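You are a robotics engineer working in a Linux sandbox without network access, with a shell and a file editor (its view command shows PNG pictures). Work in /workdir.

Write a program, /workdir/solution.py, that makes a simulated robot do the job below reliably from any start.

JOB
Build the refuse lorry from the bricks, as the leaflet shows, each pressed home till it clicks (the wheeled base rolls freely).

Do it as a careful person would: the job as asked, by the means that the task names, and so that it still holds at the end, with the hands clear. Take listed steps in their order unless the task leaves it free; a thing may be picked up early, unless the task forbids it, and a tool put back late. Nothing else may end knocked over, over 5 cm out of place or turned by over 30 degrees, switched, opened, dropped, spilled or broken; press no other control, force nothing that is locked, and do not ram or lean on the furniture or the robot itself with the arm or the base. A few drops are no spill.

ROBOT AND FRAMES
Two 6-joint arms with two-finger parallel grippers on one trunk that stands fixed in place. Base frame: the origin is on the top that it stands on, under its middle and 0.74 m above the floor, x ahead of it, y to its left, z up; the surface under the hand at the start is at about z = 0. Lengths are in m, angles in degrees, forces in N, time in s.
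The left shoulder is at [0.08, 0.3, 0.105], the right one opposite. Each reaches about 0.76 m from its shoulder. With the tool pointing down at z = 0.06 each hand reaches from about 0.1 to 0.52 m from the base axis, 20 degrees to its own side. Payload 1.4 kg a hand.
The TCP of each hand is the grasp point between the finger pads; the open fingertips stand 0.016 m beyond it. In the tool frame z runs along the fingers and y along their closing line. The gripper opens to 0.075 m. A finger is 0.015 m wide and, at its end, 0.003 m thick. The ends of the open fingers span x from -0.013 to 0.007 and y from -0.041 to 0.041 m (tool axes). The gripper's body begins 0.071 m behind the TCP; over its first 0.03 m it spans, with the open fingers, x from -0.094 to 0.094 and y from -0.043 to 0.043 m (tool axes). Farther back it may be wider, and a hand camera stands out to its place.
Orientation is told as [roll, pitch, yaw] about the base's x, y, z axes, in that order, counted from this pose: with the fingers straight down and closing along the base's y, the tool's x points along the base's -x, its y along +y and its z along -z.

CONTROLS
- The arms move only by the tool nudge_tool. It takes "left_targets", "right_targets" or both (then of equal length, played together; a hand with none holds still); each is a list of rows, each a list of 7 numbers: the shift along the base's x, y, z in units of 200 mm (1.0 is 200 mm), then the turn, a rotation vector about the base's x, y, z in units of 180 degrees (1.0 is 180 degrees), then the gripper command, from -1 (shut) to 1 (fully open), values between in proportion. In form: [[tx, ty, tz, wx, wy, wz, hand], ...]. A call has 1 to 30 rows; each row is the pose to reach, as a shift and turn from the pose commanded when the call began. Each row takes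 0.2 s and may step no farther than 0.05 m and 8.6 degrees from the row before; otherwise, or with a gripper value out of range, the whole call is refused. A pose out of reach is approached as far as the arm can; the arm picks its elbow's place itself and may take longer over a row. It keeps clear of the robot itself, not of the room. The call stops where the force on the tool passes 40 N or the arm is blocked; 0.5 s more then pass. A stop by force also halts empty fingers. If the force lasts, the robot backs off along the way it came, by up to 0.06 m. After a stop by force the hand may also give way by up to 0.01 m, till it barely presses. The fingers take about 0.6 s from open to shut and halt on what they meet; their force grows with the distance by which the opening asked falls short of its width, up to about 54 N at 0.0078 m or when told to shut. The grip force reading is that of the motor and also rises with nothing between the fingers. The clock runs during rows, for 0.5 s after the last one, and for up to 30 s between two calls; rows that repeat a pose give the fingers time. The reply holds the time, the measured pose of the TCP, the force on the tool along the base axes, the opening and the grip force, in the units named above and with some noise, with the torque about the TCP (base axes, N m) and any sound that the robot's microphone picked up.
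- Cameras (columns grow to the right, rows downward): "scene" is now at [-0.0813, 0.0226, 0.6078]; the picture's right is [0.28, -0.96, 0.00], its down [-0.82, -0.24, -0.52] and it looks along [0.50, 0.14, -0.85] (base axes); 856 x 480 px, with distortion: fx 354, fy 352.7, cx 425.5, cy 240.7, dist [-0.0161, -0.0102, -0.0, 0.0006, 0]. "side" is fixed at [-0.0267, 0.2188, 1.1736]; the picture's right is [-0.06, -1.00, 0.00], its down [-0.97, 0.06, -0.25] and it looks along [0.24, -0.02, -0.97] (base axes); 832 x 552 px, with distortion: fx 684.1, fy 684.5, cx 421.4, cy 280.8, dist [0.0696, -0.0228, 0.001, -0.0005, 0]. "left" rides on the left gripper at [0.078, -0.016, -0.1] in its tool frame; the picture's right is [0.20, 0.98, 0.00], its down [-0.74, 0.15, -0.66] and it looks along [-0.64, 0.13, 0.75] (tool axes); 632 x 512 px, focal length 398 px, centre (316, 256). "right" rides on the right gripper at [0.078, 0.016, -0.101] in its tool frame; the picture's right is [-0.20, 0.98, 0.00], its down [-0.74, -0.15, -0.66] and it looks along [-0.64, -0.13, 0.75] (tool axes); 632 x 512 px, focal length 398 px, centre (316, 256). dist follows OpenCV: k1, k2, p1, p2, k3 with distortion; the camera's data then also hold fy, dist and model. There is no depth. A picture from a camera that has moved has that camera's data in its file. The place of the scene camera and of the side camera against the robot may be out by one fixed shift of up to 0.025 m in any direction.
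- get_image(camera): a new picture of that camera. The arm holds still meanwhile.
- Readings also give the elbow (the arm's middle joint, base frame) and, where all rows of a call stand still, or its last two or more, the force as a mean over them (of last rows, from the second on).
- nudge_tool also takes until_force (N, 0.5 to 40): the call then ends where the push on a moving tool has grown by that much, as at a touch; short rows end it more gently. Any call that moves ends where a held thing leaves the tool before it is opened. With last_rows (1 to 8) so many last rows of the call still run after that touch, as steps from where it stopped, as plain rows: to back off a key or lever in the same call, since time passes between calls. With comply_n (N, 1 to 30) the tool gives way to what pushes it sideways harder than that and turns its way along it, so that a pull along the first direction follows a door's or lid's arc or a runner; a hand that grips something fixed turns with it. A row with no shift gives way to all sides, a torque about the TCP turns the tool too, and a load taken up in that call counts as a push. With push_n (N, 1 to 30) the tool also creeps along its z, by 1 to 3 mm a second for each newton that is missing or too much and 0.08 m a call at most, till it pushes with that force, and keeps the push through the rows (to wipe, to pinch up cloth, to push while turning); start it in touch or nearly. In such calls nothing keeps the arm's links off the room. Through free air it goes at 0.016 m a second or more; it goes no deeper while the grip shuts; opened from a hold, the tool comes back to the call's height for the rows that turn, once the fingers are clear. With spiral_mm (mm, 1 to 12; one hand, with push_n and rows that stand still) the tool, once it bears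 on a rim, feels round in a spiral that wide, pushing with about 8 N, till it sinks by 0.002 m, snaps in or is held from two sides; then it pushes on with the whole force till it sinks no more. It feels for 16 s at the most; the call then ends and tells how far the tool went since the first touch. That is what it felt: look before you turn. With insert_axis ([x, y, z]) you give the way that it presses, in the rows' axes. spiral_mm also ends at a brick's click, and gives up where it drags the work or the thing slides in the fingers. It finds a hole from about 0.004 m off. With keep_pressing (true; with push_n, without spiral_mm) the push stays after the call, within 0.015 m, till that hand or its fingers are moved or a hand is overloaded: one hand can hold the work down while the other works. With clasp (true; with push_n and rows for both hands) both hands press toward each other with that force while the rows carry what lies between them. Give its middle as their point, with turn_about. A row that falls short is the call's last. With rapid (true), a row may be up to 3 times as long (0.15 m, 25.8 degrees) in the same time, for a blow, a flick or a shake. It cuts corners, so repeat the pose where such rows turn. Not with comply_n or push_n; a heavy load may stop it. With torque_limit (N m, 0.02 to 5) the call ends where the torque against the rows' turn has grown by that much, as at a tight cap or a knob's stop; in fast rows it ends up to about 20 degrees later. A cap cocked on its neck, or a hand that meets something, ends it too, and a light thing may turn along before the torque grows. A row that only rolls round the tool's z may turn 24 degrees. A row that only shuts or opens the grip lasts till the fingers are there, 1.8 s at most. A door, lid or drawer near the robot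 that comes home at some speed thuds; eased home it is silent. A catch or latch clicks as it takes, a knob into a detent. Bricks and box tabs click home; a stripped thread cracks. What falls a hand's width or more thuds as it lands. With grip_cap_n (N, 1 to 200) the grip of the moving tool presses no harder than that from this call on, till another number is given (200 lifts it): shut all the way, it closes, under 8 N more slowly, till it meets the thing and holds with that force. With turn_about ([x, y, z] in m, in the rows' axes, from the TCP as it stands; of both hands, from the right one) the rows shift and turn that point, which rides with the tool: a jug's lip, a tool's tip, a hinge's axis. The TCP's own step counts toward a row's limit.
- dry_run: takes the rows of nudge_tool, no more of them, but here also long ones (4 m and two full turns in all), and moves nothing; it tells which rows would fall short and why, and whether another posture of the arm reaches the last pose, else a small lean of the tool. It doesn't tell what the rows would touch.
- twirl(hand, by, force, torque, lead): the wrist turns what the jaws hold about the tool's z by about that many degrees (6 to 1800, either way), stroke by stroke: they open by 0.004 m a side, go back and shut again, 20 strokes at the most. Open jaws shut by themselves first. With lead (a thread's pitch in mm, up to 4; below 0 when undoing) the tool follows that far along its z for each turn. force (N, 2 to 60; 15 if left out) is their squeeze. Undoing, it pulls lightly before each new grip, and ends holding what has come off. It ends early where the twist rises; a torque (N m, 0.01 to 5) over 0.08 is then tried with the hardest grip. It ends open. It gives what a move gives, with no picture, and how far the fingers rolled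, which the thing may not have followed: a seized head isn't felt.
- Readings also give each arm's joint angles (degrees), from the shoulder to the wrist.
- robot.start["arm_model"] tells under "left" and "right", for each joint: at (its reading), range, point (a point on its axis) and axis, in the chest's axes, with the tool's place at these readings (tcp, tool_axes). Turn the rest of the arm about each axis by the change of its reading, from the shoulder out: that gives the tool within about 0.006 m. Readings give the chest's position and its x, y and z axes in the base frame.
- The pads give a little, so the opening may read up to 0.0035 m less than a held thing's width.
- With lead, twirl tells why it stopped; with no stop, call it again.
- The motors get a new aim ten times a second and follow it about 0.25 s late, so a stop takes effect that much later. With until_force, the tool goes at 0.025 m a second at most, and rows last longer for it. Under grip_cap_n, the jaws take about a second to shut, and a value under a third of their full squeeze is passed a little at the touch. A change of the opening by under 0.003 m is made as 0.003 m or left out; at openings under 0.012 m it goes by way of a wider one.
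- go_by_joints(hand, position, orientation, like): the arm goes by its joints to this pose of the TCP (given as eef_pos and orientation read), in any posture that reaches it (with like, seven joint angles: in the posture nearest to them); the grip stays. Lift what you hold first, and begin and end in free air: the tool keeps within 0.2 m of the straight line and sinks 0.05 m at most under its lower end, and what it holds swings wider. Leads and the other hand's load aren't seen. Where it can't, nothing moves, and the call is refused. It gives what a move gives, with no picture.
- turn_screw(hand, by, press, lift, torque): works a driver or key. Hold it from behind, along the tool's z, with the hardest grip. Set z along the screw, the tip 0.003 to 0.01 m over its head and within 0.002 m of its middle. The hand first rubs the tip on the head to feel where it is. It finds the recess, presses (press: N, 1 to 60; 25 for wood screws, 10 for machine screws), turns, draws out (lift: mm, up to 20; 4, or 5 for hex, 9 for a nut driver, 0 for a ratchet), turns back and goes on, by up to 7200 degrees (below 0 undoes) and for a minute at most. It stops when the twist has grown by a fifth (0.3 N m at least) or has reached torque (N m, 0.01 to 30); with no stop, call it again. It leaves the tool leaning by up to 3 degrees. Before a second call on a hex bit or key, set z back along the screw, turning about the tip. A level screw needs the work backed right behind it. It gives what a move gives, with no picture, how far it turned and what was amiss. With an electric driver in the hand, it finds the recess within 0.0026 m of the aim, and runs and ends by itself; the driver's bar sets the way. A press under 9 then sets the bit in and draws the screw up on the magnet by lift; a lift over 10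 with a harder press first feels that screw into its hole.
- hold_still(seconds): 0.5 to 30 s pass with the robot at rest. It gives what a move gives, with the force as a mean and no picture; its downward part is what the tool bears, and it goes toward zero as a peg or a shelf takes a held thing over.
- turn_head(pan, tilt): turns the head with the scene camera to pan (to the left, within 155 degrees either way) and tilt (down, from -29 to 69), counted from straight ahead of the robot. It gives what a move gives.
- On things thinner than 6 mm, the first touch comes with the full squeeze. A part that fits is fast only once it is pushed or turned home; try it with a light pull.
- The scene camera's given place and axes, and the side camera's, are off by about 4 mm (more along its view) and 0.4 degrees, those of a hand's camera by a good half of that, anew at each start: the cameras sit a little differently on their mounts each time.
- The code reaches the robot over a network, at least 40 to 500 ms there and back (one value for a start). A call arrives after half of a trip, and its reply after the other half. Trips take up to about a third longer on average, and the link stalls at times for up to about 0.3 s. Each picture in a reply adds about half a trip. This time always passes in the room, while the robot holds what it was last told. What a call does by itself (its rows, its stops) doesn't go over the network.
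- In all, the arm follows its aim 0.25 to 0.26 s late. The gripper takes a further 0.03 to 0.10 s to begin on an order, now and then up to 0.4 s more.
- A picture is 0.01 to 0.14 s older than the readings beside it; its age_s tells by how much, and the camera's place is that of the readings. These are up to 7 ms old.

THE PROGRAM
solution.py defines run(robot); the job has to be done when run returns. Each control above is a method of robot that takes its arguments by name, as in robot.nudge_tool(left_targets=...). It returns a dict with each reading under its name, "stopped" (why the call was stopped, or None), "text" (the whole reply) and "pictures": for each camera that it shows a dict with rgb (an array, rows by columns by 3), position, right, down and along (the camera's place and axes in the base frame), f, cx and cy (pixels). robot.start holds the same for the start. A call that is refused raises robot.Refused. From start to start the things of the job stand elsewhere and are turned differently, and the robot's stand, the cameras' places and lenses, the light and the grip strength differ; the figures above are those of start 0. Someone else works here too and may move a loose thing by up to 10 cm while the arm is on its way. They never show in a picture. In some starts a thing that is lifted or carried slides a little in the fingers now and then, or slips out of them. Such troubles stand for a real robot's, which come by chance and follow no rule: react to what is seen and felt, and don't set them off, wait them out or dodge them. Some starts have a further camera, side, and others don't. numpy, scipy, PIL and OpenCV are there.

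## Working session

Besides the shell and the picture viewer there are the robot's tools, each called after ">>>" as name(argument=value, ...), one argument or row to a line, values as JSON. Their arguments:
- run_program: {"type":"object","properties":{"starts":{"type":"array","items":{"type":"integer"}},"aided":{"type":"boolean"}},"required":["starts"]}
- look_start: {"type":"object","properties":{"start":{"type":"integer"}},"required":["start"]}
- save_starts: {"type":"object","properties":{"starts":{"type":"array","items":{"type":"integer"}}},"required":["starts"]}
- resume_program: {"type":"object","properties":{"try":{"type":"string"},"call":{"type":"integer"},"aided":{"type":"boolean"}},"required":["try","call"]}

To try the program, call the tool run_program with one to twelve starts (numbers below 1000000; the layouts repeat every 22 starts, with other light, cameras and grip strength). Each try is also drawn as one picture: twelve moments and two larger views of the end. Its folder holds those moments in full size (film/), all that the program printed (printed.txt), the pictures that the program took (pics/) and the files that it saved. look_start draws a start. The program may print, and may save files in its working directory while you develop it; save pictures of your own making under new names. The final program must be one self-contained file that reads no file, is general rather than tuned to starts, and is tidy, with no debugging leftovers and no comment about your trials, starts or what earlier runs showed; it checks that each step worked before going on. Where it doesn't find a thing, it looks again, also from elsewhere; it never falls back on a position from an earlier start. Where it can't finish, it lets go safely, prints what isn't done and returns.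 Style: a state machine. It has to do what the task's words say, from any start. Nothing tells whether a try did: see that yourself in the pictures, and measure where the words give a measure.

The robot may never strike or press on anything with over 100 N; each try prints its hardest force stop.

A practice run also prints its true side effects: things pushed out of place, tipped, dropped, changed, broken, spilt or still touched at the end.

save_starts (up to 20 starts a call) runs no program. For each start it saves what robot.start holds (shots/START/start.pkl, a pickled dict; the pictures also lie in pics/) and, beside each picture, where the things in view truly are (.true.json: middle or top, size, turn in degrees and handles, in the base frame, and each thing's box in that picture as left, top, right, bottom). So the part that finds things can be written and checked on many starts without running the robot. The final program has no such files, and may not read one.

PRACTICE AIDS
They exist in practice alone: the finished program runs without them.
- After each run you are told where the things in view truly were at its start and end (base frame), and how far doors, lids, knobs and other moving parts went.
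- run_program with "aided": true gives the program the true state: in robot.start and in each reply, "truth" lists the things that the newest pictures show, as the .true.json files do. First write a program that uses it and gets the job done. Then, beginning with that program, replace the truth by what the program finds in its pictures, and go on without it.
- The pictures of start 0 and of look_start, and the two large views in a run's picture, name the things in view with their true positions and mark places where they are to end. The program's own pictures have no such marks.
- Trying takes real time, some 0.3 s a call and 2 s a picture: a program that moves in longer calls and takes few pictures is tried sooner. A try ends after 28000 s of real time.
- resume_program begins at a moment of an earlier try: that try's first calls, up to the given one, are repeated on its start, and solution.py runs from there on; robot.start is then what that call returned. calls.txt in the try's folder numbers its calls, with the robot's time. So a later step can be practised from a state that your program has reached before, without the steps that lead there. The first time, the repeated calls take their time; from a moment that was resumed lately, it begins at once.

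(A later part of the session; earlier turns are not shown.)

>>> run_program(
  starts=[1,11,14,21,2,6,9,10,13,15,16,17],
)

```text
start 1: the program ran to its end; ended at 735 s after 280 calls; force stops 0; side effects: none; picture: runs/030_start1/film.png
truly, at the start (base frame, m): dark grey wheeled base middle [0.312, 0.204, 0.018], turned -79.0 degrees; green two-by-four brick middle [0.472, 0.394, 0.012], turned 81.0 degrees; green two-by-four brick middle [0.368, -0.266, 0.012], turned -136.0 degrees; black two-by-four building plate middle [0.497, -0.07, 0.005], turned 36.0 degrees; black two-by-four building plate middle [0.334, -0.006, 0.005], turned 175.0 degrees; orange two-by-four brick middle [0.439, 0.04, 0.012], turned -11.0 degrees; white two-by-four building plate middle [0.66, 0.659, 0.005], turned 67.0 degrees; white two-by-four building plate middle [0.321, 0.693, 0.005], turned 170.0 degrees; green two-by-four brick middle [0.416, 0.67, 0.012], turned 62.0 degrees; green two-by-four brick middle [0.189, 0.637, 0.012], turned -4.0 degrees; green two-by-four sloped brick middle [0.223, -0.148, 0.012], turned 93.0 degrees; green two-by-four brick middle [0.131, -0.052, 0.012], turned -127.0 degrees; orange one-by-four brick middle [0.184, 0.358, 0.012], turned -43.0 degrees; orange one-by-four brick middle [0.58, 0.57, 0.012], turned -118.0 degrees; white one-by-four window frame middle [0.409, 0.34, 0.021], turned -120.0 degrees; grey two-by-four building tile middle [0.28, 0.382, 0.003], turned 155.0 degrees
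truly, at the end (base frame, m): dark grey wheeled base middle [0.312, 0.204, 0.018], turned -79.0 degrees; green two-by-four brick middle [0.472, 0.394, 0.012], turned 81.0 degrees; green two-by-four brick middle [0.368, -0.266, 0.012], turned -136.0 degrees; black two-by-four building plate middle [0.497, -0.07, 0.005], turned 36.0 degrees; black two-by-four building plate middle [0.334, -0.006, 0.005], turned 175.0 degrees; orange two-by-four brick middle [0.439, 0.04, 0.012], turned -11.0 degrees; white two-by-four building plate middle [0.66, 0.659, 0.005], turned 67.0 degrees; white two-by-four building plate middle [0.321, 0.693, 0.005], turned 170.0 degrees; green two-by-four brick middle [0.416, 0.67, 0.012], turned 62.0 degrees; green two-by-four brick middle [0.189, 0.637, 0.012], turned -4.0 degrees; green two-by-four sloped brick middle [0.223, -0.148, 0.012], turned 93.0 degrees; green two-by-four brick middle [0.131, -0.052, 0.012], turned -127.0 degrees; orange one-by-four brick middle [0.184, 0.358, 0.012], turned -43.0 degrees; orange one-by-four brick middle [0.58, 0.57, 0.012], turned -118.0 degrees; white one-by-four window frame middle [0.409, 0.34, 0.021], turned -120.0 degrees; grey two-by-four building tile middle [0.28, 0.382, 0.003], turned 155.0 degrees
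[143] search: not found: white plate
[271] search: not found: white plate
CAP
placed 0 cpu 31

start 11: the program ran to its end; ended at 1463 s after 952 calls; force stops 0; side effects: none; picture: runs/030_start11/film.png
truly, at the start (base frame, m): dark grey wheeled base middle [0.356, 0.227, 0.018], turned -73.0 degrees; green two-by-four brick middle [0.485, 0.253, 0.012], turned -133.0 degrees; green two-by-four brick middle [0.401, -0.121, 0.012], turned 71.0 degrees; black two-by-four building plate middle [0.335, 0.057, 0.005], turned -173.0 degrees; black two-by-four building plate middle [0.384, -0.015, 0.005], turned -178.0 degrees; orange two-by-four brick middle [0.477, -0.016, 0.012], turned -140.0 degrees; white two-by-four building plate middle [0.267, 0.678, 0.005], turned -86.0 degrees; white two-by-four building plate middle [0.413, 0.419, 0.005], turned -148.0 degrees; green two-by-four brick middle [0.585, 0.614, 0.012], turned -83.0 degrees; green two-by-four brick middle [0.158, 0.429, 0.012], turned 126.0 degrees; green two-by-four sloped brick middle [0.164, 0.185, 0.012], turned 135.0 degrees; green two-by-four brick middle [0.154, 0.068, 0.012], turned 64.0 degrees; orange one-by-four brick middle [0.132, 0.646, 0.012], turned 65.0 degrees; orange one-by-four brick middle [0.187, 0.348, 0.012], turned -176.0 degrees; white one-by-four window frame middle [0.437, 0.525, 0.021], turned -83.0 degrees; grey two-by-four building tile middle [0.612, 0.517, 0.003], turned 53.0 degrees
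truly, at the end (base frame, m): dark grey wheeled base middle [0.377, 0.345, 0.064], turned 73.0 degrees; green two-by-four brick middle [0.354, 0.325, 0.064], turned -106.0 degrees; green two-by-four brick middle [0.378, 0.291, 0.064], turned 77.0 degrees; black two-by-four building plate middle [0.371, 0.325, 0.112], turned -15.0 degrees; black two-by-four building plate middle [0.372, 0.327, 0.016], turned 164.0 degrees; orange two-by-four brick middle [0.368, 0.314, 0.016], turned -16.0 degrees; white two-by-four building plate middle [0.366, 0.307, 0.08], turned -15.0 degrees; white two-by-four building plate middle [0.366, 0.307, 0.048], turned -15.0 degrees; green two-by-four brick middle [0.358, 0.276, 0.047], turned 165.0 degrees; green two-by-four brick middle [0.347, 0.299, 0.064], turned 76.0 degrees; green two-by-four sloped brick middle [0.358, 0.276, 0.079], turned -102.0 degrees; green two-by-four brick middle [0.385, 0.315, 0.064], turned 73.0 degrees; orange one-by-four brick middle [0.362, 0.296, 0.024], turned 164.0 degrees; orange one-by-four brick middle [0.357, 0.277, 0.024], turned -16.0 degrees; white one-by-four window frame middle [0.36, 0.286, 0.008], turned 165.0 degrees; grey two-by-four building tile middle [0.355, 0.265, 0.047], turned 167.0 degrees
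[453] descend: the green sloped brick is not where it was
[513] descend: the fingers did not get down beside the green 2x4 brick
[673] bring: the left arm fell short: stopped in row 5 (left hand): the held
[674] The window frame has fallen.
[710] align: the lorry is not where it was (0.36, 0.78, 0.93)
[786] descend: the way to the grey tile is no longer free
[844] stands proud
[896] press: the lorry is not where it was (0.17, 0.31, 0.09)
[899] recover: there is nowhere to put the orange plate
[902] recover: there is nowhere to put the orange plate
[904] recover: there is nowhere to put the orange plate
[906] recover: there is nowhere to put the orange plate
[908] recover: there is nowhere to put the orange plate
[910] recover: there is nowhere to put the orange plate
[912] recover: there is nowhere to put the orange plate
[914] recover: there is nowhere to put the orange plate
[916] recover: there is nowhere to put the orange plate
[918] recover: there is nowhere to put the orange plate
[920] recover: there is nowhere to put the orange plate
[922] recover: there is nowhere to put the orange plate
[924] recover: there is nowhere to put the orange plate
[926] recover: there is nowhere to put the orange plate
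[928] recover: there is nowhere to put the orange plate
[930] recover: there is nowhere to put the orange plate
[932] recover: there is nowhere to put the orange plate
[934] recover: there is nowhere to put the orange plate
[936] recover: there is nowhere to put the orange plate
[938] recover: there is nowhere to put the orange plate
[940] recover: there is nowhere to put the orange plate
[942] recover: there is nowhere to put the orange plate
[944] recover: there is nowhere to put the orange plate
[946] recover: there is nowhere to put the orange plate
placed 15 cpu 54

start 14: the program ran to its end; ended at 233 s after 85 calls; force stops 0; side effects: none; picture: runs/030_start14/film.png
truly, at the start (base frame, m): dark grey wheeled base middle [0.371, 0.271, 0.018], turned -131.0 degrees; green two-by-four brick middle [0.605, 0.546, 0.012], turned 131.0 degrees; green two-by-four brick middle [0.307, 0.144, 0.012], turned 164.0 degrees; black two-by-four building plate middle [0.389, -0.091, 0.005], turned -67.0 degrees; black two-by-four building plate middle [0.435, -0.213, 0.005], turned 26.0 degrees; orange two-by-four brick middle [0.25, 0.47, 0.012], turned -143.0 degrees; white two-by-four building plate middle [0.223, 0.661, 0.005], turned -19.0 degrees; white two-by-four building plate middle [0.46, 0.601, 0.005], turned 64.0 degrees; green two-by-four brick middle [0.43, 0.439, 0.012], turned -41.0 degrees; green two-by-four brick middle [0.231, 0.757, 0.012], turned 65.0 degrees; green two-by-four sloped brick middle [0.233, 0.042, 0.012], turned -170.0 degrees; green two-by-four brick middle [0.469, 0.012, 0.012], turned -125.0 degrees; orange one-by-four brick middle [0.355, 0.575, 0.012], turned 177.0 degrees; orange one-by-four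 brick middle [0.141, 0.255, 0.012], turned 114.0 degrees; white one-by-four window frame middle [0.382, 0.737, 0.021], turned -134.0 degrees; grey two-by-four building tile middle [0.217, 0.538, 0.003], turned 8.0 degrees
truly, at the end (base frame, m): dark grey wheeled base middle [0.371, 0.271, 0.018], turned -131.0 degrees; green two-by-four brick middle [0.605, 0.546, 0.012], turned 131.0 degrees; green two-by-four brick middle [0.307, 0.144, 0.012], turned 164.0 degrees; black two-by-four building plate middle [0.389, -0.091, 0.005], turned -67.0 degrees; black two-by-four building plate middle [0.435, -0.213, 0.005], turned 26.0 degrees; orange two-by-four brick middle [0.25, 0.47, 0.012], turned -143.0 degrees; white two-by-four building plate middle [0.223, 0.661, 0.005], turned -19.0 degrees; white two-by-four building plate middle [0.46, 0.601, 0.005], turned 64.0 degrees; green two-by-four brick middle [0.43, 0.439, 0.012], turned -41.0 degrees; green two-by-four brick middle [0.231, 0.757, 0.012], turned 65.0 degrees; green two-by-four sloped brick middle [0.233, 0.042, 0.012], turned -170.0 degrees; green two-by-four brick middle [0.469, 0.012, 0.012], turned -125.0 degrees; orange one-by-four brick middle [0.355, 0.575, 0.012], turned 177.0 degrees; orange one-by-four brick middle [0.141, 0.255, 0.012], turned 114.0 degrees; white one-by-four window frame middle [0.382, 0.737, 0.021], turned -134.0 degrees; grey two-by-four building tile middle [0.217, 0.538, 0.003], turned 8.0 degrees
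[82] prepare_site: there is no place to build the lorry
[82] prepare_site: there is no place to build the lorry
[82] prepare_site: there is no place to build the lorry
[82] prepare_site: there is no place to build the lorry
[82] prepare_site: there is no place to build the lorry
[82] prepare_site: there is no place to build the lorry
[82] prepare_site: there is no place to build the lorry
[82] prepare_site: there is no place to build the lorry
[82] prepare_site: there is no place to build the lorry
[82] prepare_site: there is no place to build the lorry
[82] prepare_site: there is no place to build the lorry
[82] prepare_site: there is no place to build the lorry
[82] prepare_site: there is no place to build the lorry
[82] prepare_site: there is no place to build the lorry
[82] prepare_site: there is no place to build the lorry
[82] prepare_site: there is no place to build the lorry
[82] prepare_site: there is no place to build the lorry
[82] prepare_site: there is no place to build the lorry
[82] prepare_site: there is no place to build the lorry
[82] prepare_site: there is no place to build the lorry
[82] prepare_site: there is no place to build the lorry
[82] prepare_site: there is no place to build the lorry
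[82] prepare_site: there is no place to build the lorry
[82] prepare_site: there is no place to build the lorry
[82] prepare_site: there is no place to build the lorry
placed 0 cpu 92

start 21: the program ran to its end; ended at 1767 s after 1033 calls; force stops 0; side effects: none; picture: runs/030_start21/film.png
truly, at the start (base frame, m): dark grey wheeled base middle [0.412, 0.217, 0.018], turned -106.0 degrees; green two-by-four brick middle [0.46, 0.343, 0.012], turned -69.0 degrees; green two-by-four brick middle [0.224, -0.185, 0.012], turned -103.0 degrees; black two-by-four building plate middle [0.514, 0.187, 0.005], turned -85.0 degrees; black two-by-four building plate middle [0.21, 0.125, 0.005], turned 136.0 degrees; orange two-by-four brick middle [0.481, -0.001, 0.012], turned 98.0 degrees; white two-by-four building plate middle [0.627, 0.633, 0.005], turned 164.0 degrees; white two-by-four building plate middle [0.299, 0.34, 0.005], turned -44.0 degrees; green two-by-four brick middle [0.402, 0.712, 0.012], turned 18.0 degrees; green two-by-four brick middle [0.501, 0.526, 0.012], turned 51.0 degrees; green two-by-four sloped brick middle [0.381, -0.155, 0.012], turned 171.0 degrees; green two-by-four brick middle [0.378, 0.037, 0.012], turned 60.0 degrees; orange one-by-four brick middle [0.427, 0.464, 0.012], turned -71.0 degrees; orange one-by-four brick middle [0.275, 0.213, 0.012], turned 63.0 degrees; white one-by-four window frame middle [0.323, 0.729, 0.021], turned 121.0 degrees; grey two-by-four building tile middle [0.276, 0.425, 0.003], turned -35.0 degrees
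truly, at the end (base frame, m): dark grey wheeled base middle [0.397, 0.248, 0.018], turned -113.0 degrees; green two-by-four brick middle [0.412, 0.241, 0.07], turned 67.0 degrees; black two-by-four building plate middle [0.379, 0.203, 0.038], turned 157.0 degrees; black two-by-four building plate middle [0.415, 0.292, 0.037], turned -23.0 degrees; orange two-by-four brick middle [0.379, 0.203, 0.05], turned 157.0 degrees; white two-by-four building plate middle [0.403, 0.262, 0.057], turned -23.0 degrees; white two-by-four building plate middle [0.391, 0.233, 0.057], turned -23.0 degrees; green two-by-four brick middle [0.392, 0.232, 0.089], turned 158.0 degrees; green two-by-four brick middle [0.383, 0.253, 0.07], turned -113.0 degrees; green two-by-four sloped brick middle [0.404, 0.262, 0.09], turned 67.0 degrees; green two-by-four brick middle [0.382, 0.254, 0.044], turned 67.0 degrees; orange one-by-four brick middle [0.382, 0.21, 0.07], turned 158.0 degrees; orange one-by-four brick middle [0.382, 0.21, 0.089], turned 158.0 degrees; white one-by-four window frame middle [0.376, 0.196, 0.079], turned 158.0 degrees; grey two-by-four building tile middle [0.392, 0.232, 0.1], turned 158.0 degrees; orange two-by-four building plate middle [0.38, 0.203, 0.102], turned -22.0 degrees
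[292] descend: the white plate is not where it was
[350] grip: the white plate does not show in the hand
[879] align: the lorry is not where it was (0.27, 0.77, 0.47)
[900] bring: the lorry is not where it was (0.32, 0.8, 0.75)
[923] bring: the lorry is not where it was (0.33, 0.8, 0.75)
[944] bring: the lorry is not where it was (0.27, 0.81, 0.75)
[964] bring: the lorry is not where it was (0.32, 0.81, 0.75)
[984] bring: the lorry is not where it was (0.32, 0.79, 0.75)
[1005] bring: the lorry is not where it was (0.33, 0.82, 0.75)
[1025] bring: the lorry is not where it was (0.31, 0.8, 0.75)
CAP
placed 17 cpu 55

start 2: the program ran to its end; ended at 1848 s after 1031 calls; force stops 0; side effects: none; picture: runs/030_start2/film.png
truly, at the start (base frame, m): dark grey wheeled base middle [0.397, 0.287, 0.018], turned 26.0 degrees; green two-by-four brick middle [0.421, 0.443, 0.012], turned -129.0 degrees; green two-by-four brick middle [0.197, 0.075, 0.012], turned -141.0 degrees; black two-by-four building plate middle [0.313, -0.247, 0.005], turned -27.0 degrees; black two-by-four building plate middle [0.22, -0.031, 0.005], turned 110.0 degrees; orange two-by-four brick middle [0.448, 0.048, 0.012], turned -118.0 degrees; white two-by-four building plate middle [0.154, 0.594, 0.005], turned -69.0 degrees; white two-by-four building plate middle [0.288, 0.623, 0.005], turned 170.0 degrees; green two-by-four brick middle [0.427, 0.581, 0.012], turned 167.0 degrees; green two-by-four brick middle [0.129, 0.674, 0.012], turned 168.0 degrees; green two-by-four sloped brick middle [0.389, 0.163, 0.012], turned 105.0 degrees; green two-by-four brick middle [0.057, -0.093, 0.012], turned -72.0 degrees; orange one-by-four brick middle [0.298, 0.471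, 0.012], turned -141.0 degrees; orange one-by-four brick middle [0.601, 0.555, 0.012], turned -51.0 degrees; white one-by-four window frame middle [0.422, 0.753, 0.021], turned -137.0 degrees; grey two-by-four building tile middle [0.449, 0.661, 0.003], turned -81.0 degrees
truly, at the end (base frame, m): dark grey wheeled base middle [0.376, 0.302, 0.018], turned 91.0 degrees; green two-by-four brick middle [0.36, 0.302, 0.044], turned 91.0 degrees; green two-by-four brick middle [0.392, 0.303, 0.044], turned -89.0 degrees; black two-by-four building plate middle [0.377, 0.254, 0.037], turned 1.0 degrees; black two-by-four building plate middle [0.375, 0.35, 0.037], turned 1.0 degrees; orange two-by-four brick middle [0.377, 0.254, 0.051], turned -179.0 degrees; white two-by-four building plate middle [0.376, 0.318, 0.057], turned 1.0 degrees; white two-by-four building plate middle [0.377, 0.286, 0.057], turned 1.0 degrees; green two-by-four brick middle [0.393, 0.303, 0.07], turned 91.0 degrees; green two-by-four brick middle [0.361, 0.302, 0.07], turned 91.0 degrees; green two-by-four sloped brick middle [0.377, 0.318, 0.09], turned 91.0 degrees; green two-by-four brick middle [0.377, 0.286, 0.089], turned -179.0 degrees; orange one-by-four brick middle [0.378, 0.262, 0.07], turned 2.0 degrees; orange one-by-four brick middle [0.378, 0.262, 0.089], turned -178.0 degrees; white one-by-four window frame middle [0.378, 0.246, 0.08], turned 1.0 degrees; grey two-by-four building tile middle [0.378, 0.286, 0.101], turned -179.0 degrees
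[288] grip: the left arm fell short: stopped in row 6 (left hand): the held 
[289] The orange 2x4 brick has fallen.
[473] stands proud
[477] reach: the right arm has no free way
[761] stands proud
[811] stands proud
[864] start_over: the lorry is not where it was (0.53, 0.97, 0.58)
[877] descend: the yellow tile is not where it was
[1015] search: not found: yellow tile
CAP
placed 18 cpu 62

start 6: the program ran to its end; ended at 479 s after 266 calls; force stops 0; side effects: none; picture: runs/030_start6/film.png
truly, at the start (base frame, m): dark grey wheeled base middle [0.322, 0.168, 0.018], turned 0.0 degrees; green two-by-four brick middle [0.341, 0.502, 0.012], turned -50.0 degrees; green two-by-four brick middle [0.142, 0.224, 0.012], turned 33.0 degrees; black two-by-four building plate middle [0.322, -0.238, 0.005], turned -22.0 degrees; black two-by-four building plate middle [0.25, -0.005, 0.005], turned -66.0 degrees; orange two-by-four brick middle [0.144, -0.114, 0.012], turned 29.0 degrees; white two-by-four building plate middle [0.117, 0.432, 0.005], turned 102.0 degrees; white two-by-four building plate middle [0.156, 0.588, 0.005], turned 139.0 degrees; green two-by-four brick middle [0.251, 0.702, 0.012], turned 62.0 degrees; green two-by-four brick middle [0.297, 0.59, 0.012], turned -77.0 degrees; green two-by-four sloped brick middle [0.185, 0.103, 0.012], turned -131.0 degrees; green two-by-four brick middle [0.235, -0.246, 0.012], turned 47.0 degrees; orange one-by-four brick middle [0.228, 0.492, 0.012], turned -34.0 degrees; orange one-by-four brick middle [0.33, 0.304, 0.012], turned -162.0 degrees; white one-by-four window frame middle [0.231, 0.404, 0.021], turned -90.0 degrees; grey two-by-four building tile middle [0.354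, 0.416, 0.003], turned -124.0 degrees
truly, at the end (base frame, m): dark grey wheeled base middle [0.341, 0.208, 0.018], turned 72.0 degrees; green two-by-four brick middle [0.326, 0.213, 0.044], turned -108.0 degrees; green two-by-four brick middle [0.142, 0.224, 0.012], turned 33.0 degrees; black two-by-four building plate middle [0.318, -0.235, 0.005], turned -22.0 degrees; black two-by-four building plate middle [0.356, 0.254, 0.038], turned 162.0 degrees; orange two-by-four brick middle [0.144, -0.114, 0.012], turned 29.0 degrees; white two-by-four building plate middle [0.117, 0.432, 0.005], turned 102.0 degrees; white two-by-four building plate middle [0.156, 0.588, 0.005], turned 139.0 degrees; green two-by-four brick middle [0.251, 0.702, 0.012], turned 62.0 degrees; green two-by-four brick middle [0.357, 0.203, 0.044], turned -108.0 degrees; green two-by-four sloped brick middle [0.185, 0.103, 0.012], turned -131.0 degrees; green two-by-four brick middle [0.235, -0.246, 0.012], turned 47.0 degrees; orange one-by-four brick middle [0.228, 0.492, 0.012], turned -34.0 degrees; orange one-by-four brick middle [0.159, 0.001, 0.012], turned 19.0 degrees; white one-by-four window frame middle [0.231, 0.404, 0.021], turned -90.0 degrees; grey two-by-four building tile middle [0.354, 0.416, 0.003], turned -124.0 degrees
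[212] put_down: there is no room for the black plate
[214] recover: there is nowhere to put the black plate
[216] recover: there is nowhere to put the black plate
[218] recover: there is nowhere to put the black plate
[220] recover: there is nowhere to put the black plate
[222] recover: there is nowhere to put the black plate
[224] recover: there is nowhere to put the black plate
[226] recover: there is nowhere to put the black plate
[228] recover: there is nowhere to put the black plate
[230] recover: there is nowhere to put the black plate
[232] recover: there is nowhere to put the black plate
[234] recover: there is nowhere to put the black plate
[236] recover: there is nowhere to put the black plate
[238] recover: there is nowhere to put the black plate
[240] recover: there is nowhere to put the black plate
[242] recover: there is nowhere to put the black plate
[244] recover: there is nowhere to put the black plate
[246] recover: there is nowhere to put the black plate
[248] recover: there is nowhere to put the black plate
[250] recover: there is nowhere to put the black plate
[252] recover: there is nowhere to put the black plate
[254] recover: there is nowhere to put the black plate
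[256] recover: there is nowhere to put the black plate
[258] recover: there is nowhere to put the black plate
[260] recover: there is nowhere to put the black plate
placed 3 cpu 23

start 9: the program ran to its end; ended at 650 s after 280 calls; force stops 0; side effects: none; picture: runs/030_start9/film.png
truly, at the start (base frame, m): dark grey wheeled base middle [0.329, 0.262, 0.018], turned 81.0 degrees; green two-by-four brick middle [0.318, 0.416, 0.012], turned -102.0 degrees; green two-by-four brick middle [0.42, -0.027, 0.012], turned -99.0 degrees; black two-by-four building plate middle [0.47, -0.139, 0.005], turned -14.0 degrees; black two-by-four building plate middle [0.12, -0.053, 0.005], turned 154.0 degrees; orange two-by-four brick middle [0.42, 0.158, 0.012], turned -5.0 degrees; white two-by-four building plate middle [0.218, 0.646, 0.005], turned -152.0 degrees; white two-by-four building plate middle [0.445, 0.546, 0.005], turned -179.0 degrees; green two-by-four brick middle [0.369, 0.681, 0.012], turned 104.0 degrees; green two-by-four brick middle [0.24, 0.519, 0.012], turned -40.0 degrees; green two-by-four sloped brick middle [0.265, -0.027, 0.012], turned -60.0 degrees; green two-by-four brick middle [0.413, 0.091, 0.012], turned 43.0 degrees; orange one-by-four brick middle [0.425, 0.469, 0.012], turned -150.0 degrees; orange one-by-four brick middle [0.232, 0.286, 0.012], turned 129.0 degrees; white one-by-four window frame middle [0.213, 0.362, 0.021], turned -43.0 degrees; grey two-by-four building tile middle [0.45, 0.345, 0.003], turned -138.0 degrees
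truly, at the end (base frame, m): dark grey wheeled base middle [0.329, 0.262, 0.018], turned 81.0 degrees; green two-by-four brick middle [0.318, 0.416, 0.012], turned -102.0 degrees; green two-by-four brick middle [0.42, -0.027, 0.012], turned -99.0 degrees; black two-by-four building plate middle [0.47, -0.139, 0.005], turned -14.0 degrees; black two-by-four building plate middle [0.12, -0.053, 0.005], turned 154.0 degrees; orange two-by-four brick middle [0.42, 0.158, 0.012], turned -5.0 degrees; white two-by-four building plate middle [0.218, 0.646, 0.005], turned -152.0 degrees; white two-by-four building plate middle [0.445, 0.546, 0.005], turned -179.0 degrees; green two-by-four brick middle [0.369, 0.681, 0.012], turned 104.0 degrees; green two-by-four brick middle [0.24, 0.519, 0.012], turned -40.0 degrees; green two-by-four sloped brick middle [0.265, -0.027, 0.012], turned -60.0 degrees; green two-by-four brick middle [0.413, 0.091, 0.012], turned 43.0 degrees; orange one-by-four brick middle [0.425, 0.469, 0.012], turned -150.0 degrees; orange one-by-four brick middle [0.232, 0.286, 0.012], turned 129.0 degrees; white one-by-four window frame middle [0.213, 0.362, 0.021], turned -43.0 degrees; grey two-by-four building tile middle [0.45, 0.345, 0.003], turned -138.0 degrees
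[158] search: not found: orange plate
CAP
placed 0 cpu 30

start 10: the program ran to its end; ended at 1497 s after 897 calls; force stops 0; side effects: none; picture: runs/030_start10/film.png
truly, at the start (base frame, m): dark grey wheeled base middle [0.37, 0.083, 0.018], turned -3.0 degrees; green two-by-four brick middle [0.318, 0.224, 0.012], turned 20.0 degrees; green two-by-four brick middle [0.209, 0.027, 0.012], turned 65.0 degrees; black two-by-four building plate middle [0.164, -0.311, 0.005], turned 89.0 degrees; black two-by-four building plate middle [0.32, -0.408, 0.005], turned 104.0 degrees; orange two-by-four brick middle [0.419, -0.076, 0.012], turned -100.0 degrees; white two-by-four building plate middle [0.322, 0.295, 0.005], turned -8.0 degrees; white two-by-four building plate middle [0.406, 0.248, 0.005], turned 77.0 degrees; green two-by-four brick middle [0.059, 0.512, 0.012], turned 124.0 degrees; green two-by-four brick middle [0.453, 0.357, 0.012], turned -20.0 degrees; green two-by-four sloped brick middle [0.351, -0.21, 0.012], turned -80.0 degrees; green two-by-four brick middle [0.155, -0.115, 0.012], turned 99.0 degrees; orange one-by-four brick middle [0.112, 0.052, 0.012], turned -52.0 degrees; orange one-by-four brick middle [0.357, 0.414, 0.012], turned -119.0 degrees; white one-by-four window frame middle [0.247, 0.253, 0.021], turned 69.0 degrees; grey two-by-four building tile middle [0.229, 0.4, 0.003], turned -157.0 degrees
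truly, at the end (base frame, m): dark grey wheeled base middle [0.332, 0.463, 0.018], turned 121.0 degrees; green two-by-four brick middle [0.346, 0.471, 0.044], turned 121.0 degrees; green two-by-four brick middle [0.346, 0.471, 0.07], turned 121.0 degrees; black two-by-four building plate middle [0.307, 0.504, 0.037], turned 31.0 degrees; black two-by-four building plate middle [0.356, 0.422, 0.038], turned -149.0 degrees; orange two-by-four brick middle [0.357, 0.422, 0.051], turned -149.0 degrees; white two-by-four building plate middle [0.34, 0.449, 0.057], turned -149.0 degrees; white two-by-four building plate middle [0.324, 0.477, 0.057], turned -149.0 degrees; green two-by-four brick middle [0.319, 0.455, 0.07], turned -59.0 degrees; green two-by-four brick middle [0.318, 0.455, 0.044], turned -59.0 degrees; green two-by-four sloped brick middle [0.325, 0.477, 0.09], turned 121.0 degrees; green two-by-four brick middle [0.341, 0.45, 0.089], turned -149.0 degrees; orange one-by-four brick middle [0.353, 0.429, 0.089], turned -149.0 degrees; orange one-by-four brick middle [0.353, 0.429, 0.07], turned 31.0 degrees; white one-by-four window frame middle [0.361, 0.415, 0.08], turned -149.0 degrees; grey two-by-four building tile middle [0.342, 0.45, 0.101], turned 31.0 degrees
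[132] reach: the right arm has no free way
[181] reach: the black plate is not where it was
[415] bring: the left arm fell short: stopped in row 9 (left hand): the held
[416] The green sloped brick has fallen.
[469] bring: the left arm fell short: stopped in row 14 (left hand): the hel
[470] The green 2x4 brick has fallen.
[670] descend: the fingers did not get down beside the orange plate
placed 20 cpu 49

start 13: the program ran to its end; ended at 1761 s after 1164 calls; force stops 0; side effects: none; picture: runs/030_start13/film.png
truly, at the start (base frame, m): dark grey wheeled base middle [0.326, 0.237, 0.018], turned -82.0 degrees; green two-by-four brick middle [0.091, 0.578, 0.012], turned 30.0 degrees; green two-by-four brick middle [0.206, 0.304, 0.012], turned 97.0 degrees; black two-by-four building plate middle [0.429, -0.018, 0.005], turned -152.0 degrees; black two-by-four building plate middle [0.377, -0.136, 0.005], turned -142.0 degrees; orange two-by-four brick middle [0.345, -0.236, 0.012], turned 171.0 degrees; white two-by-four building plate middle [0.591, 0.62, 0.005], turned 91.0 degrees; white two-by-four building plate middle [0.252, 0.397, 0.005], turned -13.0 degrees; green two-by-four brick middle [0.189, 0.588, 0.012], turned 152.0 degrees; green two-by-four brick middle [0.527, 0.536, 0.012], turned -42.0 degrees; green two-by-four sloped brick middle [0.136, 0.037, 0.012], turned 64.0 degrees; green two-by-four brick middle [0.219, 0.166, 0.012], turned 16.0 degrees; orange one-by-four brick middle [0.158, 0.455, 0.012], turned 51.0 degrees; orange one-by-four brick middle [0.299, 0.527, 0.012], turned 116.0 degrees; white one-by-four window frame middle [0.273, 0.618, 0.021], turned -174.0 degrees; grey two-by-four building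 tile middle [0.409, 0.477, 0.003], turned -6.0 degrees
truly, at the end (base frame, m): dark grey wheeled base middle [0.369, 0.395, 0.064], turned 80.0 degrees; green two-by-four brick middle [0.344, 0.347, 0.063], turned 76.0 degrees; green two-by-four brick middle [0.375, 0.341, 0.063], turned 77.0 degrees; black two-by-four building plate middle [0.365, 0.375, 0.112], turned 170.0 degrees; black two-by-four building plate middle [0.365, 0.376, 0.016], turned -10.0 degrees; orange two-by-four brick middle [0.363, 0.364, 0.016], turned -10.0 degrees; white two-by-four building plate middle [0.362, 0.357, 0.08], turned 170.0 degrees; white two-by-four building plate middle [0.362, 0.357, 0.048], turned 170.0 degrees; green two-by-four brick middle [0.38, 0.367, 0.064], turned -99.0 degrees; green two-by-four brick middle [0.356, 0.325, 0.047], turned 170.0 degrees; green two-by-four sloped brick middle [0.357, 0.324, 0.079], turned -101.0 degrees; green two-by-four brick middle [0.348, 0.372, 0.064], turned -101.0 degrees; orange one-by-four brick middle [0.356, 0.326, 0.024], turned 170.0 degrees; orange one-by-four brick middle [0.36, 0.345, 0.024], turned -10.0 degrees; white one-by-four window frame middle [0.358, 0.334, 0.008], turned 171.0 degrees; grey two-by-four building tile middle [0.355, 0.313, 0.047], turned -7.0 degrees
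[109] descend: the green 2x4 brick is not where it was
[288] stands proud
[548] stands proud
[655] start_over: the orange 1x4 brick will not go home
[699] start_over: the orange 1x4 brick will not go home
[757] bring: the orange 1x4 brick sits badly in the fingers
[818] align: the lorry is not where it was (0.3, 0.71, 0.77)
[863] start_over: the window frame will not go home
[867] put_down: the left arm fell short: stopped in row 7 (left hand): the h
[868] The window frame has fallen.
[875] reach: the window frame is not where it was
[931] align: the lorry is not where it was (0.35, 0.77, 0.77)
[1111] press: the lorry is not where it was (0.21, 0.75, 0.66)
[1114] recover: there is nowhere to put the orange plate
[1116] recover: there is nowhere to put the orange plate
[1118] recover: there is nowhere to put the orange plate
[1120] recover: there is nowhere to put the orange plate
[1122] recover: there is nowhere to put the orange plate
[1124] recover: there is nowhere to put the orange plate
[1126] recover: there is nowhere to put the orange plate
[1128] recover: there is nowhere to put the orange plate
[1130] recover: there is nowhere to put the orange plate
[1132] recover: there is nowhere to put the orange plate
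[1134] recover: there is nowhere to put the orange plate
[1136] recover: there is nowhere to put the orange plate
[1138] recover: there is nowhere to put the orange plate
[1140] recover: there is nowhere to put the orange plate
[1142] recover: there is nowhere to put the orange plate
[1144] recover: there is nowhere to put the orange plate
[1146] recover: there is nowhere to put the orange plate
[1148] recover: there is nowhere to put the orange plate
[1150] recover: there is nowhere to put the orange plate
[1152] recover: there is nowhere to put the orange plate
[1154] recover: there is nowhere to put the orange plate
[1156] recover: there is nowhere to put the orange plate
[1158] recover: there is nowhere to put the orange plate
placed 15 cpu 66

start 15: the program ran to its end; ended at 1554 s after 961 calls; force stops 0; side effects: none; picture: runs/030_start15/film.png
truly, at the start (base frame, m): dark grey wheeled base middle [0.294, -0.088, 0.018], turned -76.0 degrees; green two-by-four brick middle [0.611, 0.204, 0.012], turned -71.0 degrees; green two-by-four brick middle [0.451, -0.175, 0.012], turned 95.0 degrees; black two-by-four building plate middle [0.209, -0.239, 0.005], turned -172.0 degrees; black two-by-four building plate middle [0.46, -0.454, 0.005], turned -9.0 degrees; orange two-by-four brick middle [0.285, -0.394, 0.012], turned -143.0 degrees; white two-by-four building plate middle [0.107, -0.029, 0.005], turned -71.0 degrees; white two-by-four building plate middle [0.157, 0.225, 0.005], turned -2.0 degrees; green two-by-four brick middle [0.423, 0.352, 0.012], turned -113.0 degrees; green two-by-four brick middle [0.243, 0.237, 0.012], turned 1.0 degrees; green two-by-four sloped brick middle [0.195, -0.46, 0.012], turned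 125.0 degrees; green two-by-four brick middle [0.347, -0.309, 0.012], turned 167.0 degrees; orange one-by-four brick middle [0.19, -0.04, 0.012], turned 71.0 degrees; orange one-by-four brick middle [0.404, 0.086, 0.012], turned -28.0 degrees; white one-by-four window frame middle [0.202, 0.386, 0.021], turned -139.0 degrees; grey two-by-four building tile middle [0.415, 0.0, 0.003], turned -142.0 degrees
truly, at the end (base frame, m): dark grey wheeled base middle [0.311, -0.142, 0.018], turned -60.0 degrees; green two-by-four brick middle [0.326, -0.134, 0.07], turned -60.0 degrees; green two-by-four brick middle [0.325, -0.134, 0.044], turned 120.0 degrees; black two-by-four building plate middle [0.287, -0.1, 0.037], turned -150.0 degrees; black two-by-four building plate middle [0.335, -0.184, 0.037], turned 30.0 degrees; orange two-by-four brick middle [0.335, -0.184, 0.051], turned -150.0 degrees; white two-by-four building plate middle [0.319, -0.156, 0.057], turned -150.0 degrees; white two-by-four building plate middle [0.303, -0.128, 0.057], turned 30.0 degrees; green two-by-four brick middle [0.32, -0.155, 0.089], turned 30.0 degrees; green two-by-four brick middle [0.298, -0.15, 0.07], turned -60.0 degrees; green two-by-four sloped brick middle [0.304, -0.127, 0.09], turned 120.0 degrees; green two-by-four brick middle [0.297, -0.15, 0.044], turned -60.0 degrees; orange one-by-four brick middle [0.331, -0.177, 0.07], turned -150.0 degrees; orange one-by-four brick middle [0.332, -0.176, 0.089], turned -150.0 degrees; white one-by-four window frame middle [0.339, -0.19, 0.08], turned 30.0 degrees; grey two-by-four building tile middle [0.32, -0.155, 0.1], turned -150.0 degrees
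[139] grip: the right arm fell short: stopped in row 5 (right hand): the hel
[140] The green 2x4 brick has fallen.
[343] reach: the white plate is not where it was
[693] descend: the way to the grey tile is no longer free
[794] stands proud
[840] stands proud
[849] bring: the right arm fell short: stopped in row 1 (right hand): the he
[850] The yellow tile has fallen.
[909] put_down: there is no room for the yellow tile
[911] recover: there is nowhere to put the yellow tile
[913] recover: there is nowhere to put the yellow tile
[915] recover: there is nowhere to put the yellow tile
[917] recover: there is nowhere to put the yellow tile
[919] recover: there is nowhere to put the yellow tile
[921] recover: there is nowhere to put the yellow tile
[923] recover: there is nowhere to put the yellow tile
[925] recover: there is nowhere to put the yellow tile
[927] recover: there is nowhere to put the yellow tile
[929] recover: there is nowhere to put the yellow tile
[931] recover: there is nowhere to put the yellow tile
[933] recover: there is nowhere to put the yellow tile
[935] recover: there is nowhere to put the yellow tile
[937] recover: there is nowhere to put the yellow tile
[939] recover: there is nowhere to put the yellow tile
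[941] recover: there is nowhere to put the yellow tile
[943] recover: there is nowhere to put the yellow tile
[945] recover: there is nowhere to put the yellow tile
[947] recover: there is nowhere to put the yellow tile
[949] recover: there is nowhere to put the yellow tile
[951] recover: there is nowhere to put the yellow tile
[953] recover: there is nowhere to put the yellow tile
[955] recover: there is nowhere to put the yellow tile
placed 18 cpu 55

start 16: the program ran to its end; ended at 628 s after 280 calls; force stops 0; side effects: none; picture: runs/030_start16/film.png
truly, at the start (base frame, m): dark grey wheeled base middle [0.338, 0.242, 0.018], turned -127.0 degrees; green two-by-four brick middle [0.465, 0.439, 0.012], turned -139.0 degrees; green two-by-four brick middle [0.355, -0.225, 0.012], turned 5.0 degrees; black two-by-four building plate middle [0.36, 0.015, 0.005], turned 35.0 degrees; black two-by-four building plate middle [0.114, 0.105, 0.005], turned 103.0 degrees; orange two-by-four brick middle [0.495, -0.179, 0.012], turned -116.0 degrees; white two-by-four building plate middle [0.474, 0.29, 0.005], turned -158.0 degrees; white two-by-four building plate middle [0.262, 0.447, 0.005], turned -74.0 degrees; green two-by-four brick middle [0.341, 0.618, 0.012], turned -176.0 degrees; green two-by-four brick middle [0.208, 0.759, 0.012], turned 148.0 degrees; green two-by-four sloped brick middle [0.06, -0.084, 0.012], turned 118.0 degrees; green two-by-four brick middle [0.193, -0.039, 0.012], turned 171.0 degrees; orange one-by-four brick middle [0.618, 0.654, 0.012], turned 95.0 degrees; orange one-by-four brick middle [0.217, 0.567, 0.012], turned -40.0 degrees; white one-by-four window frame middle [0.108, 0.399, 0.021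], turned 78.0 degrees; grey two-by-four building tile middle [0.376, 0.405, 0.003], turned 60.0 degrees
truly, at the end (base frame, m): dark grey wheeled base middle [0.338, 0.242, 0.018], turned -127.0 degrees; green two-by-four brick middle [0.465, 0.439, 0.012], turned -139.0 degrees; green two-by-four brick middle [0.355, -0.225, 0.012], turned 5.0 degrees; black two-by-four building plate middle [0.36, 0.015, 0.005], turned 35.0 degrees; black two-by-four building plate middle [0.114, 0.105, 0.005], turned 103.0 degrees; orange two-by-four brick middle [0.495, -0.179, 0.012], turned -116.0 degrees; white two-by-four building plate middle [0.474, 0.29, 0.005], turned -158.0 degrees; white two-by-four building plate middle [0.262, 0.447, 0.005], turned -74.0 degrees; green two-by-four brick middle [0.341, 0.618, 0.012], turned -176.0 degrees; green two-by-four brick middle [0.208, 0.759, 0.012], turned 148.0 degrees; green two-by-four sloped brick middle [0.06, -0.084, 0.012], turned 118.0 degrees; green two-by-four brick middle [0.193, -0.039, 0.012], turned 171.0 degrees; orange one-by-four brick middle [0.618, 0.654, 0.012], turned 95.0 degrees; orange one-by-four brick middle [0.217, 0.567, 0.012], turned -40.0 degrees; white one-by-four window frame middle [0.108, 0.399, 0.021], turned 78.0 degrees; grey two-by-four building tile middle [0.376, 0.405, 0.003], turned 60.0 degrees
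[150] search: not found: green sloped brick, window frame
CAP
placed 0 cpu 30

start 17: the program ran to its end; ended at 1945 s after 1141 calls; force stops 1, the hardest at 40 N; side effects: lorry is still touched; picture: runs/030_start17/film.png
truly, at the start (base frame, m): dark grey wheeled base middle [0.375, 0.217, 0.018], turned 91.0 degrees; green two-by-four brick middle [0.475, 0.246, 0.012], turned 130.0 degrees; green two-by-four brick middle [0.487, 0.169, 0.012], turned 166.0 degrees; black two-by-four building plate middle [0.253, 0.034, 0.005], turned 136.0 degrees; black two-by-four building plate middle [0.201, -0.038, 0.005], turned 2.0 degrees; orange two-by-four brick middle [0.219, 0.153, 0.012], turned -76.0 degrees; white two-by-four building plate middle [0.605, 0.595, 0.005], turned -63.0 degrees; white two-by-four building plate middle [0.336, 0.448, 0.005], turned 18.0 degrees; green two-by-four brick middle [0.527, 0.488, 0.012], turned -97.0 degrees; green two-by-four brick middle [0.178, 0.322, 0.012], turned 178.0 degrees; green two-by-four sloped brick middle [0.093, 0.154, 0.012], turned -91.0 degrees; green two-by-four brick middle [0.282, -0.18, 0.012], turned -42.0 degrees; orange one-by-four brick middle [0.243, 0.28, 0.012], turned -79.0 degrees; orange one-by-four brick middle [0.148, 0.538, 0.012], turned 9.0 degrees; white one-by-four window frame middle [0.274, 0.679, 0.021], turned -173.0 degrees; grey two-by-four building tile middle [0.382, 0.35, 0.003], turned 71.0 degrees
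truly, at the end (base frame, m): dark grey wheeled base middle [0.358, 0.326, 0.018], turned 87.0 degrees; green two-by-four brick middle [0.342, 0.327, 0.044], turned 87.0 degrees; green two-by-four brick middle [0.374, 0.325, 0.044], turned -93.0 degrees; black two-by-four building plate middle [0.361, 0.374, 0.038], turned -3.0 degrees; black two-by-four building plate middle [0.355, 0.278, 0.037], turned -3.0 degrees; orange two-by-four brick middle [0.356, 0.278, 0.051], turned 177.0 degrees; white two-by-four building plate middle [0.359, 0.342, 0.057], turned -3.0 degrees; white two-by-four building plate middle [0.357, 0.31, 0.057], turned 177.0 degrees; green two-by-four brick middle [0.374, 0.325, 0.07], turned -93.0 degrees; green two-by-four brick middle [0.342, 0.327, 0.07], turned 87.0 degrees; green two-by-four sloped brick middle [0.36, 0.342, 0.09], turned 87.0 degrees; green two-by-four brick middle [0.358, 0.31, 0.089], turned -3.0 degrees; orange one-by-four brick middle [0.356, 0.286, 0.07], turned 177.0 degrees; white one-by-four window frame middle [0.356, 0.27, 0.08], turned -3.0 degrees; grey two-by-four building tile middle [0.358, 0.31, 0.1], turned -3.0 degrees; orange two-by-four building plate middle [0.357, 0.278, 0.103], turned -3.0 degrees
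[135] grip: the way to the green 2x4 brick is no longer free
[328] start_over: the orange 2x4 brick will not go home
[433] start_over: the white plate will not go home
[594] reach: the left arm has no free way
[600] reach: the left arm has no free way
[643] stands proud
[937] bring: the lorry is not where it was (0.33, 0.81, 0.82)
[959] bring: the lorry is not where it was (0.31, 0.78, 0.81)
[979] bring: the lorry is not where it was (0.24, 0.8, 0.77)
[998] bring: the lorry is not where it was (0.21, 0.77, 0.75)
[1018] bring: the lorry is not where it was (0.2, 0.8, 0.75)
[1037] bring: the lorry is not where it was (0.25, 0.77, 0.75)
[1057] bring: the lorry is not where it was (0.23, 0.79, 0.75)
[1077] bring: the lorry is not where it was (0.21, 0.78, 0.75)
[1097] bring: the lorry is not where it was (0.2, 0.79, 0.75)
[1117] bring: the lorry is not where it was (0.2, 0.8, 0.77)
[1137] bring: the lorry is not where it was (0.21, 0.79, 0.77)
CAP
placed 17 cpu 64
```

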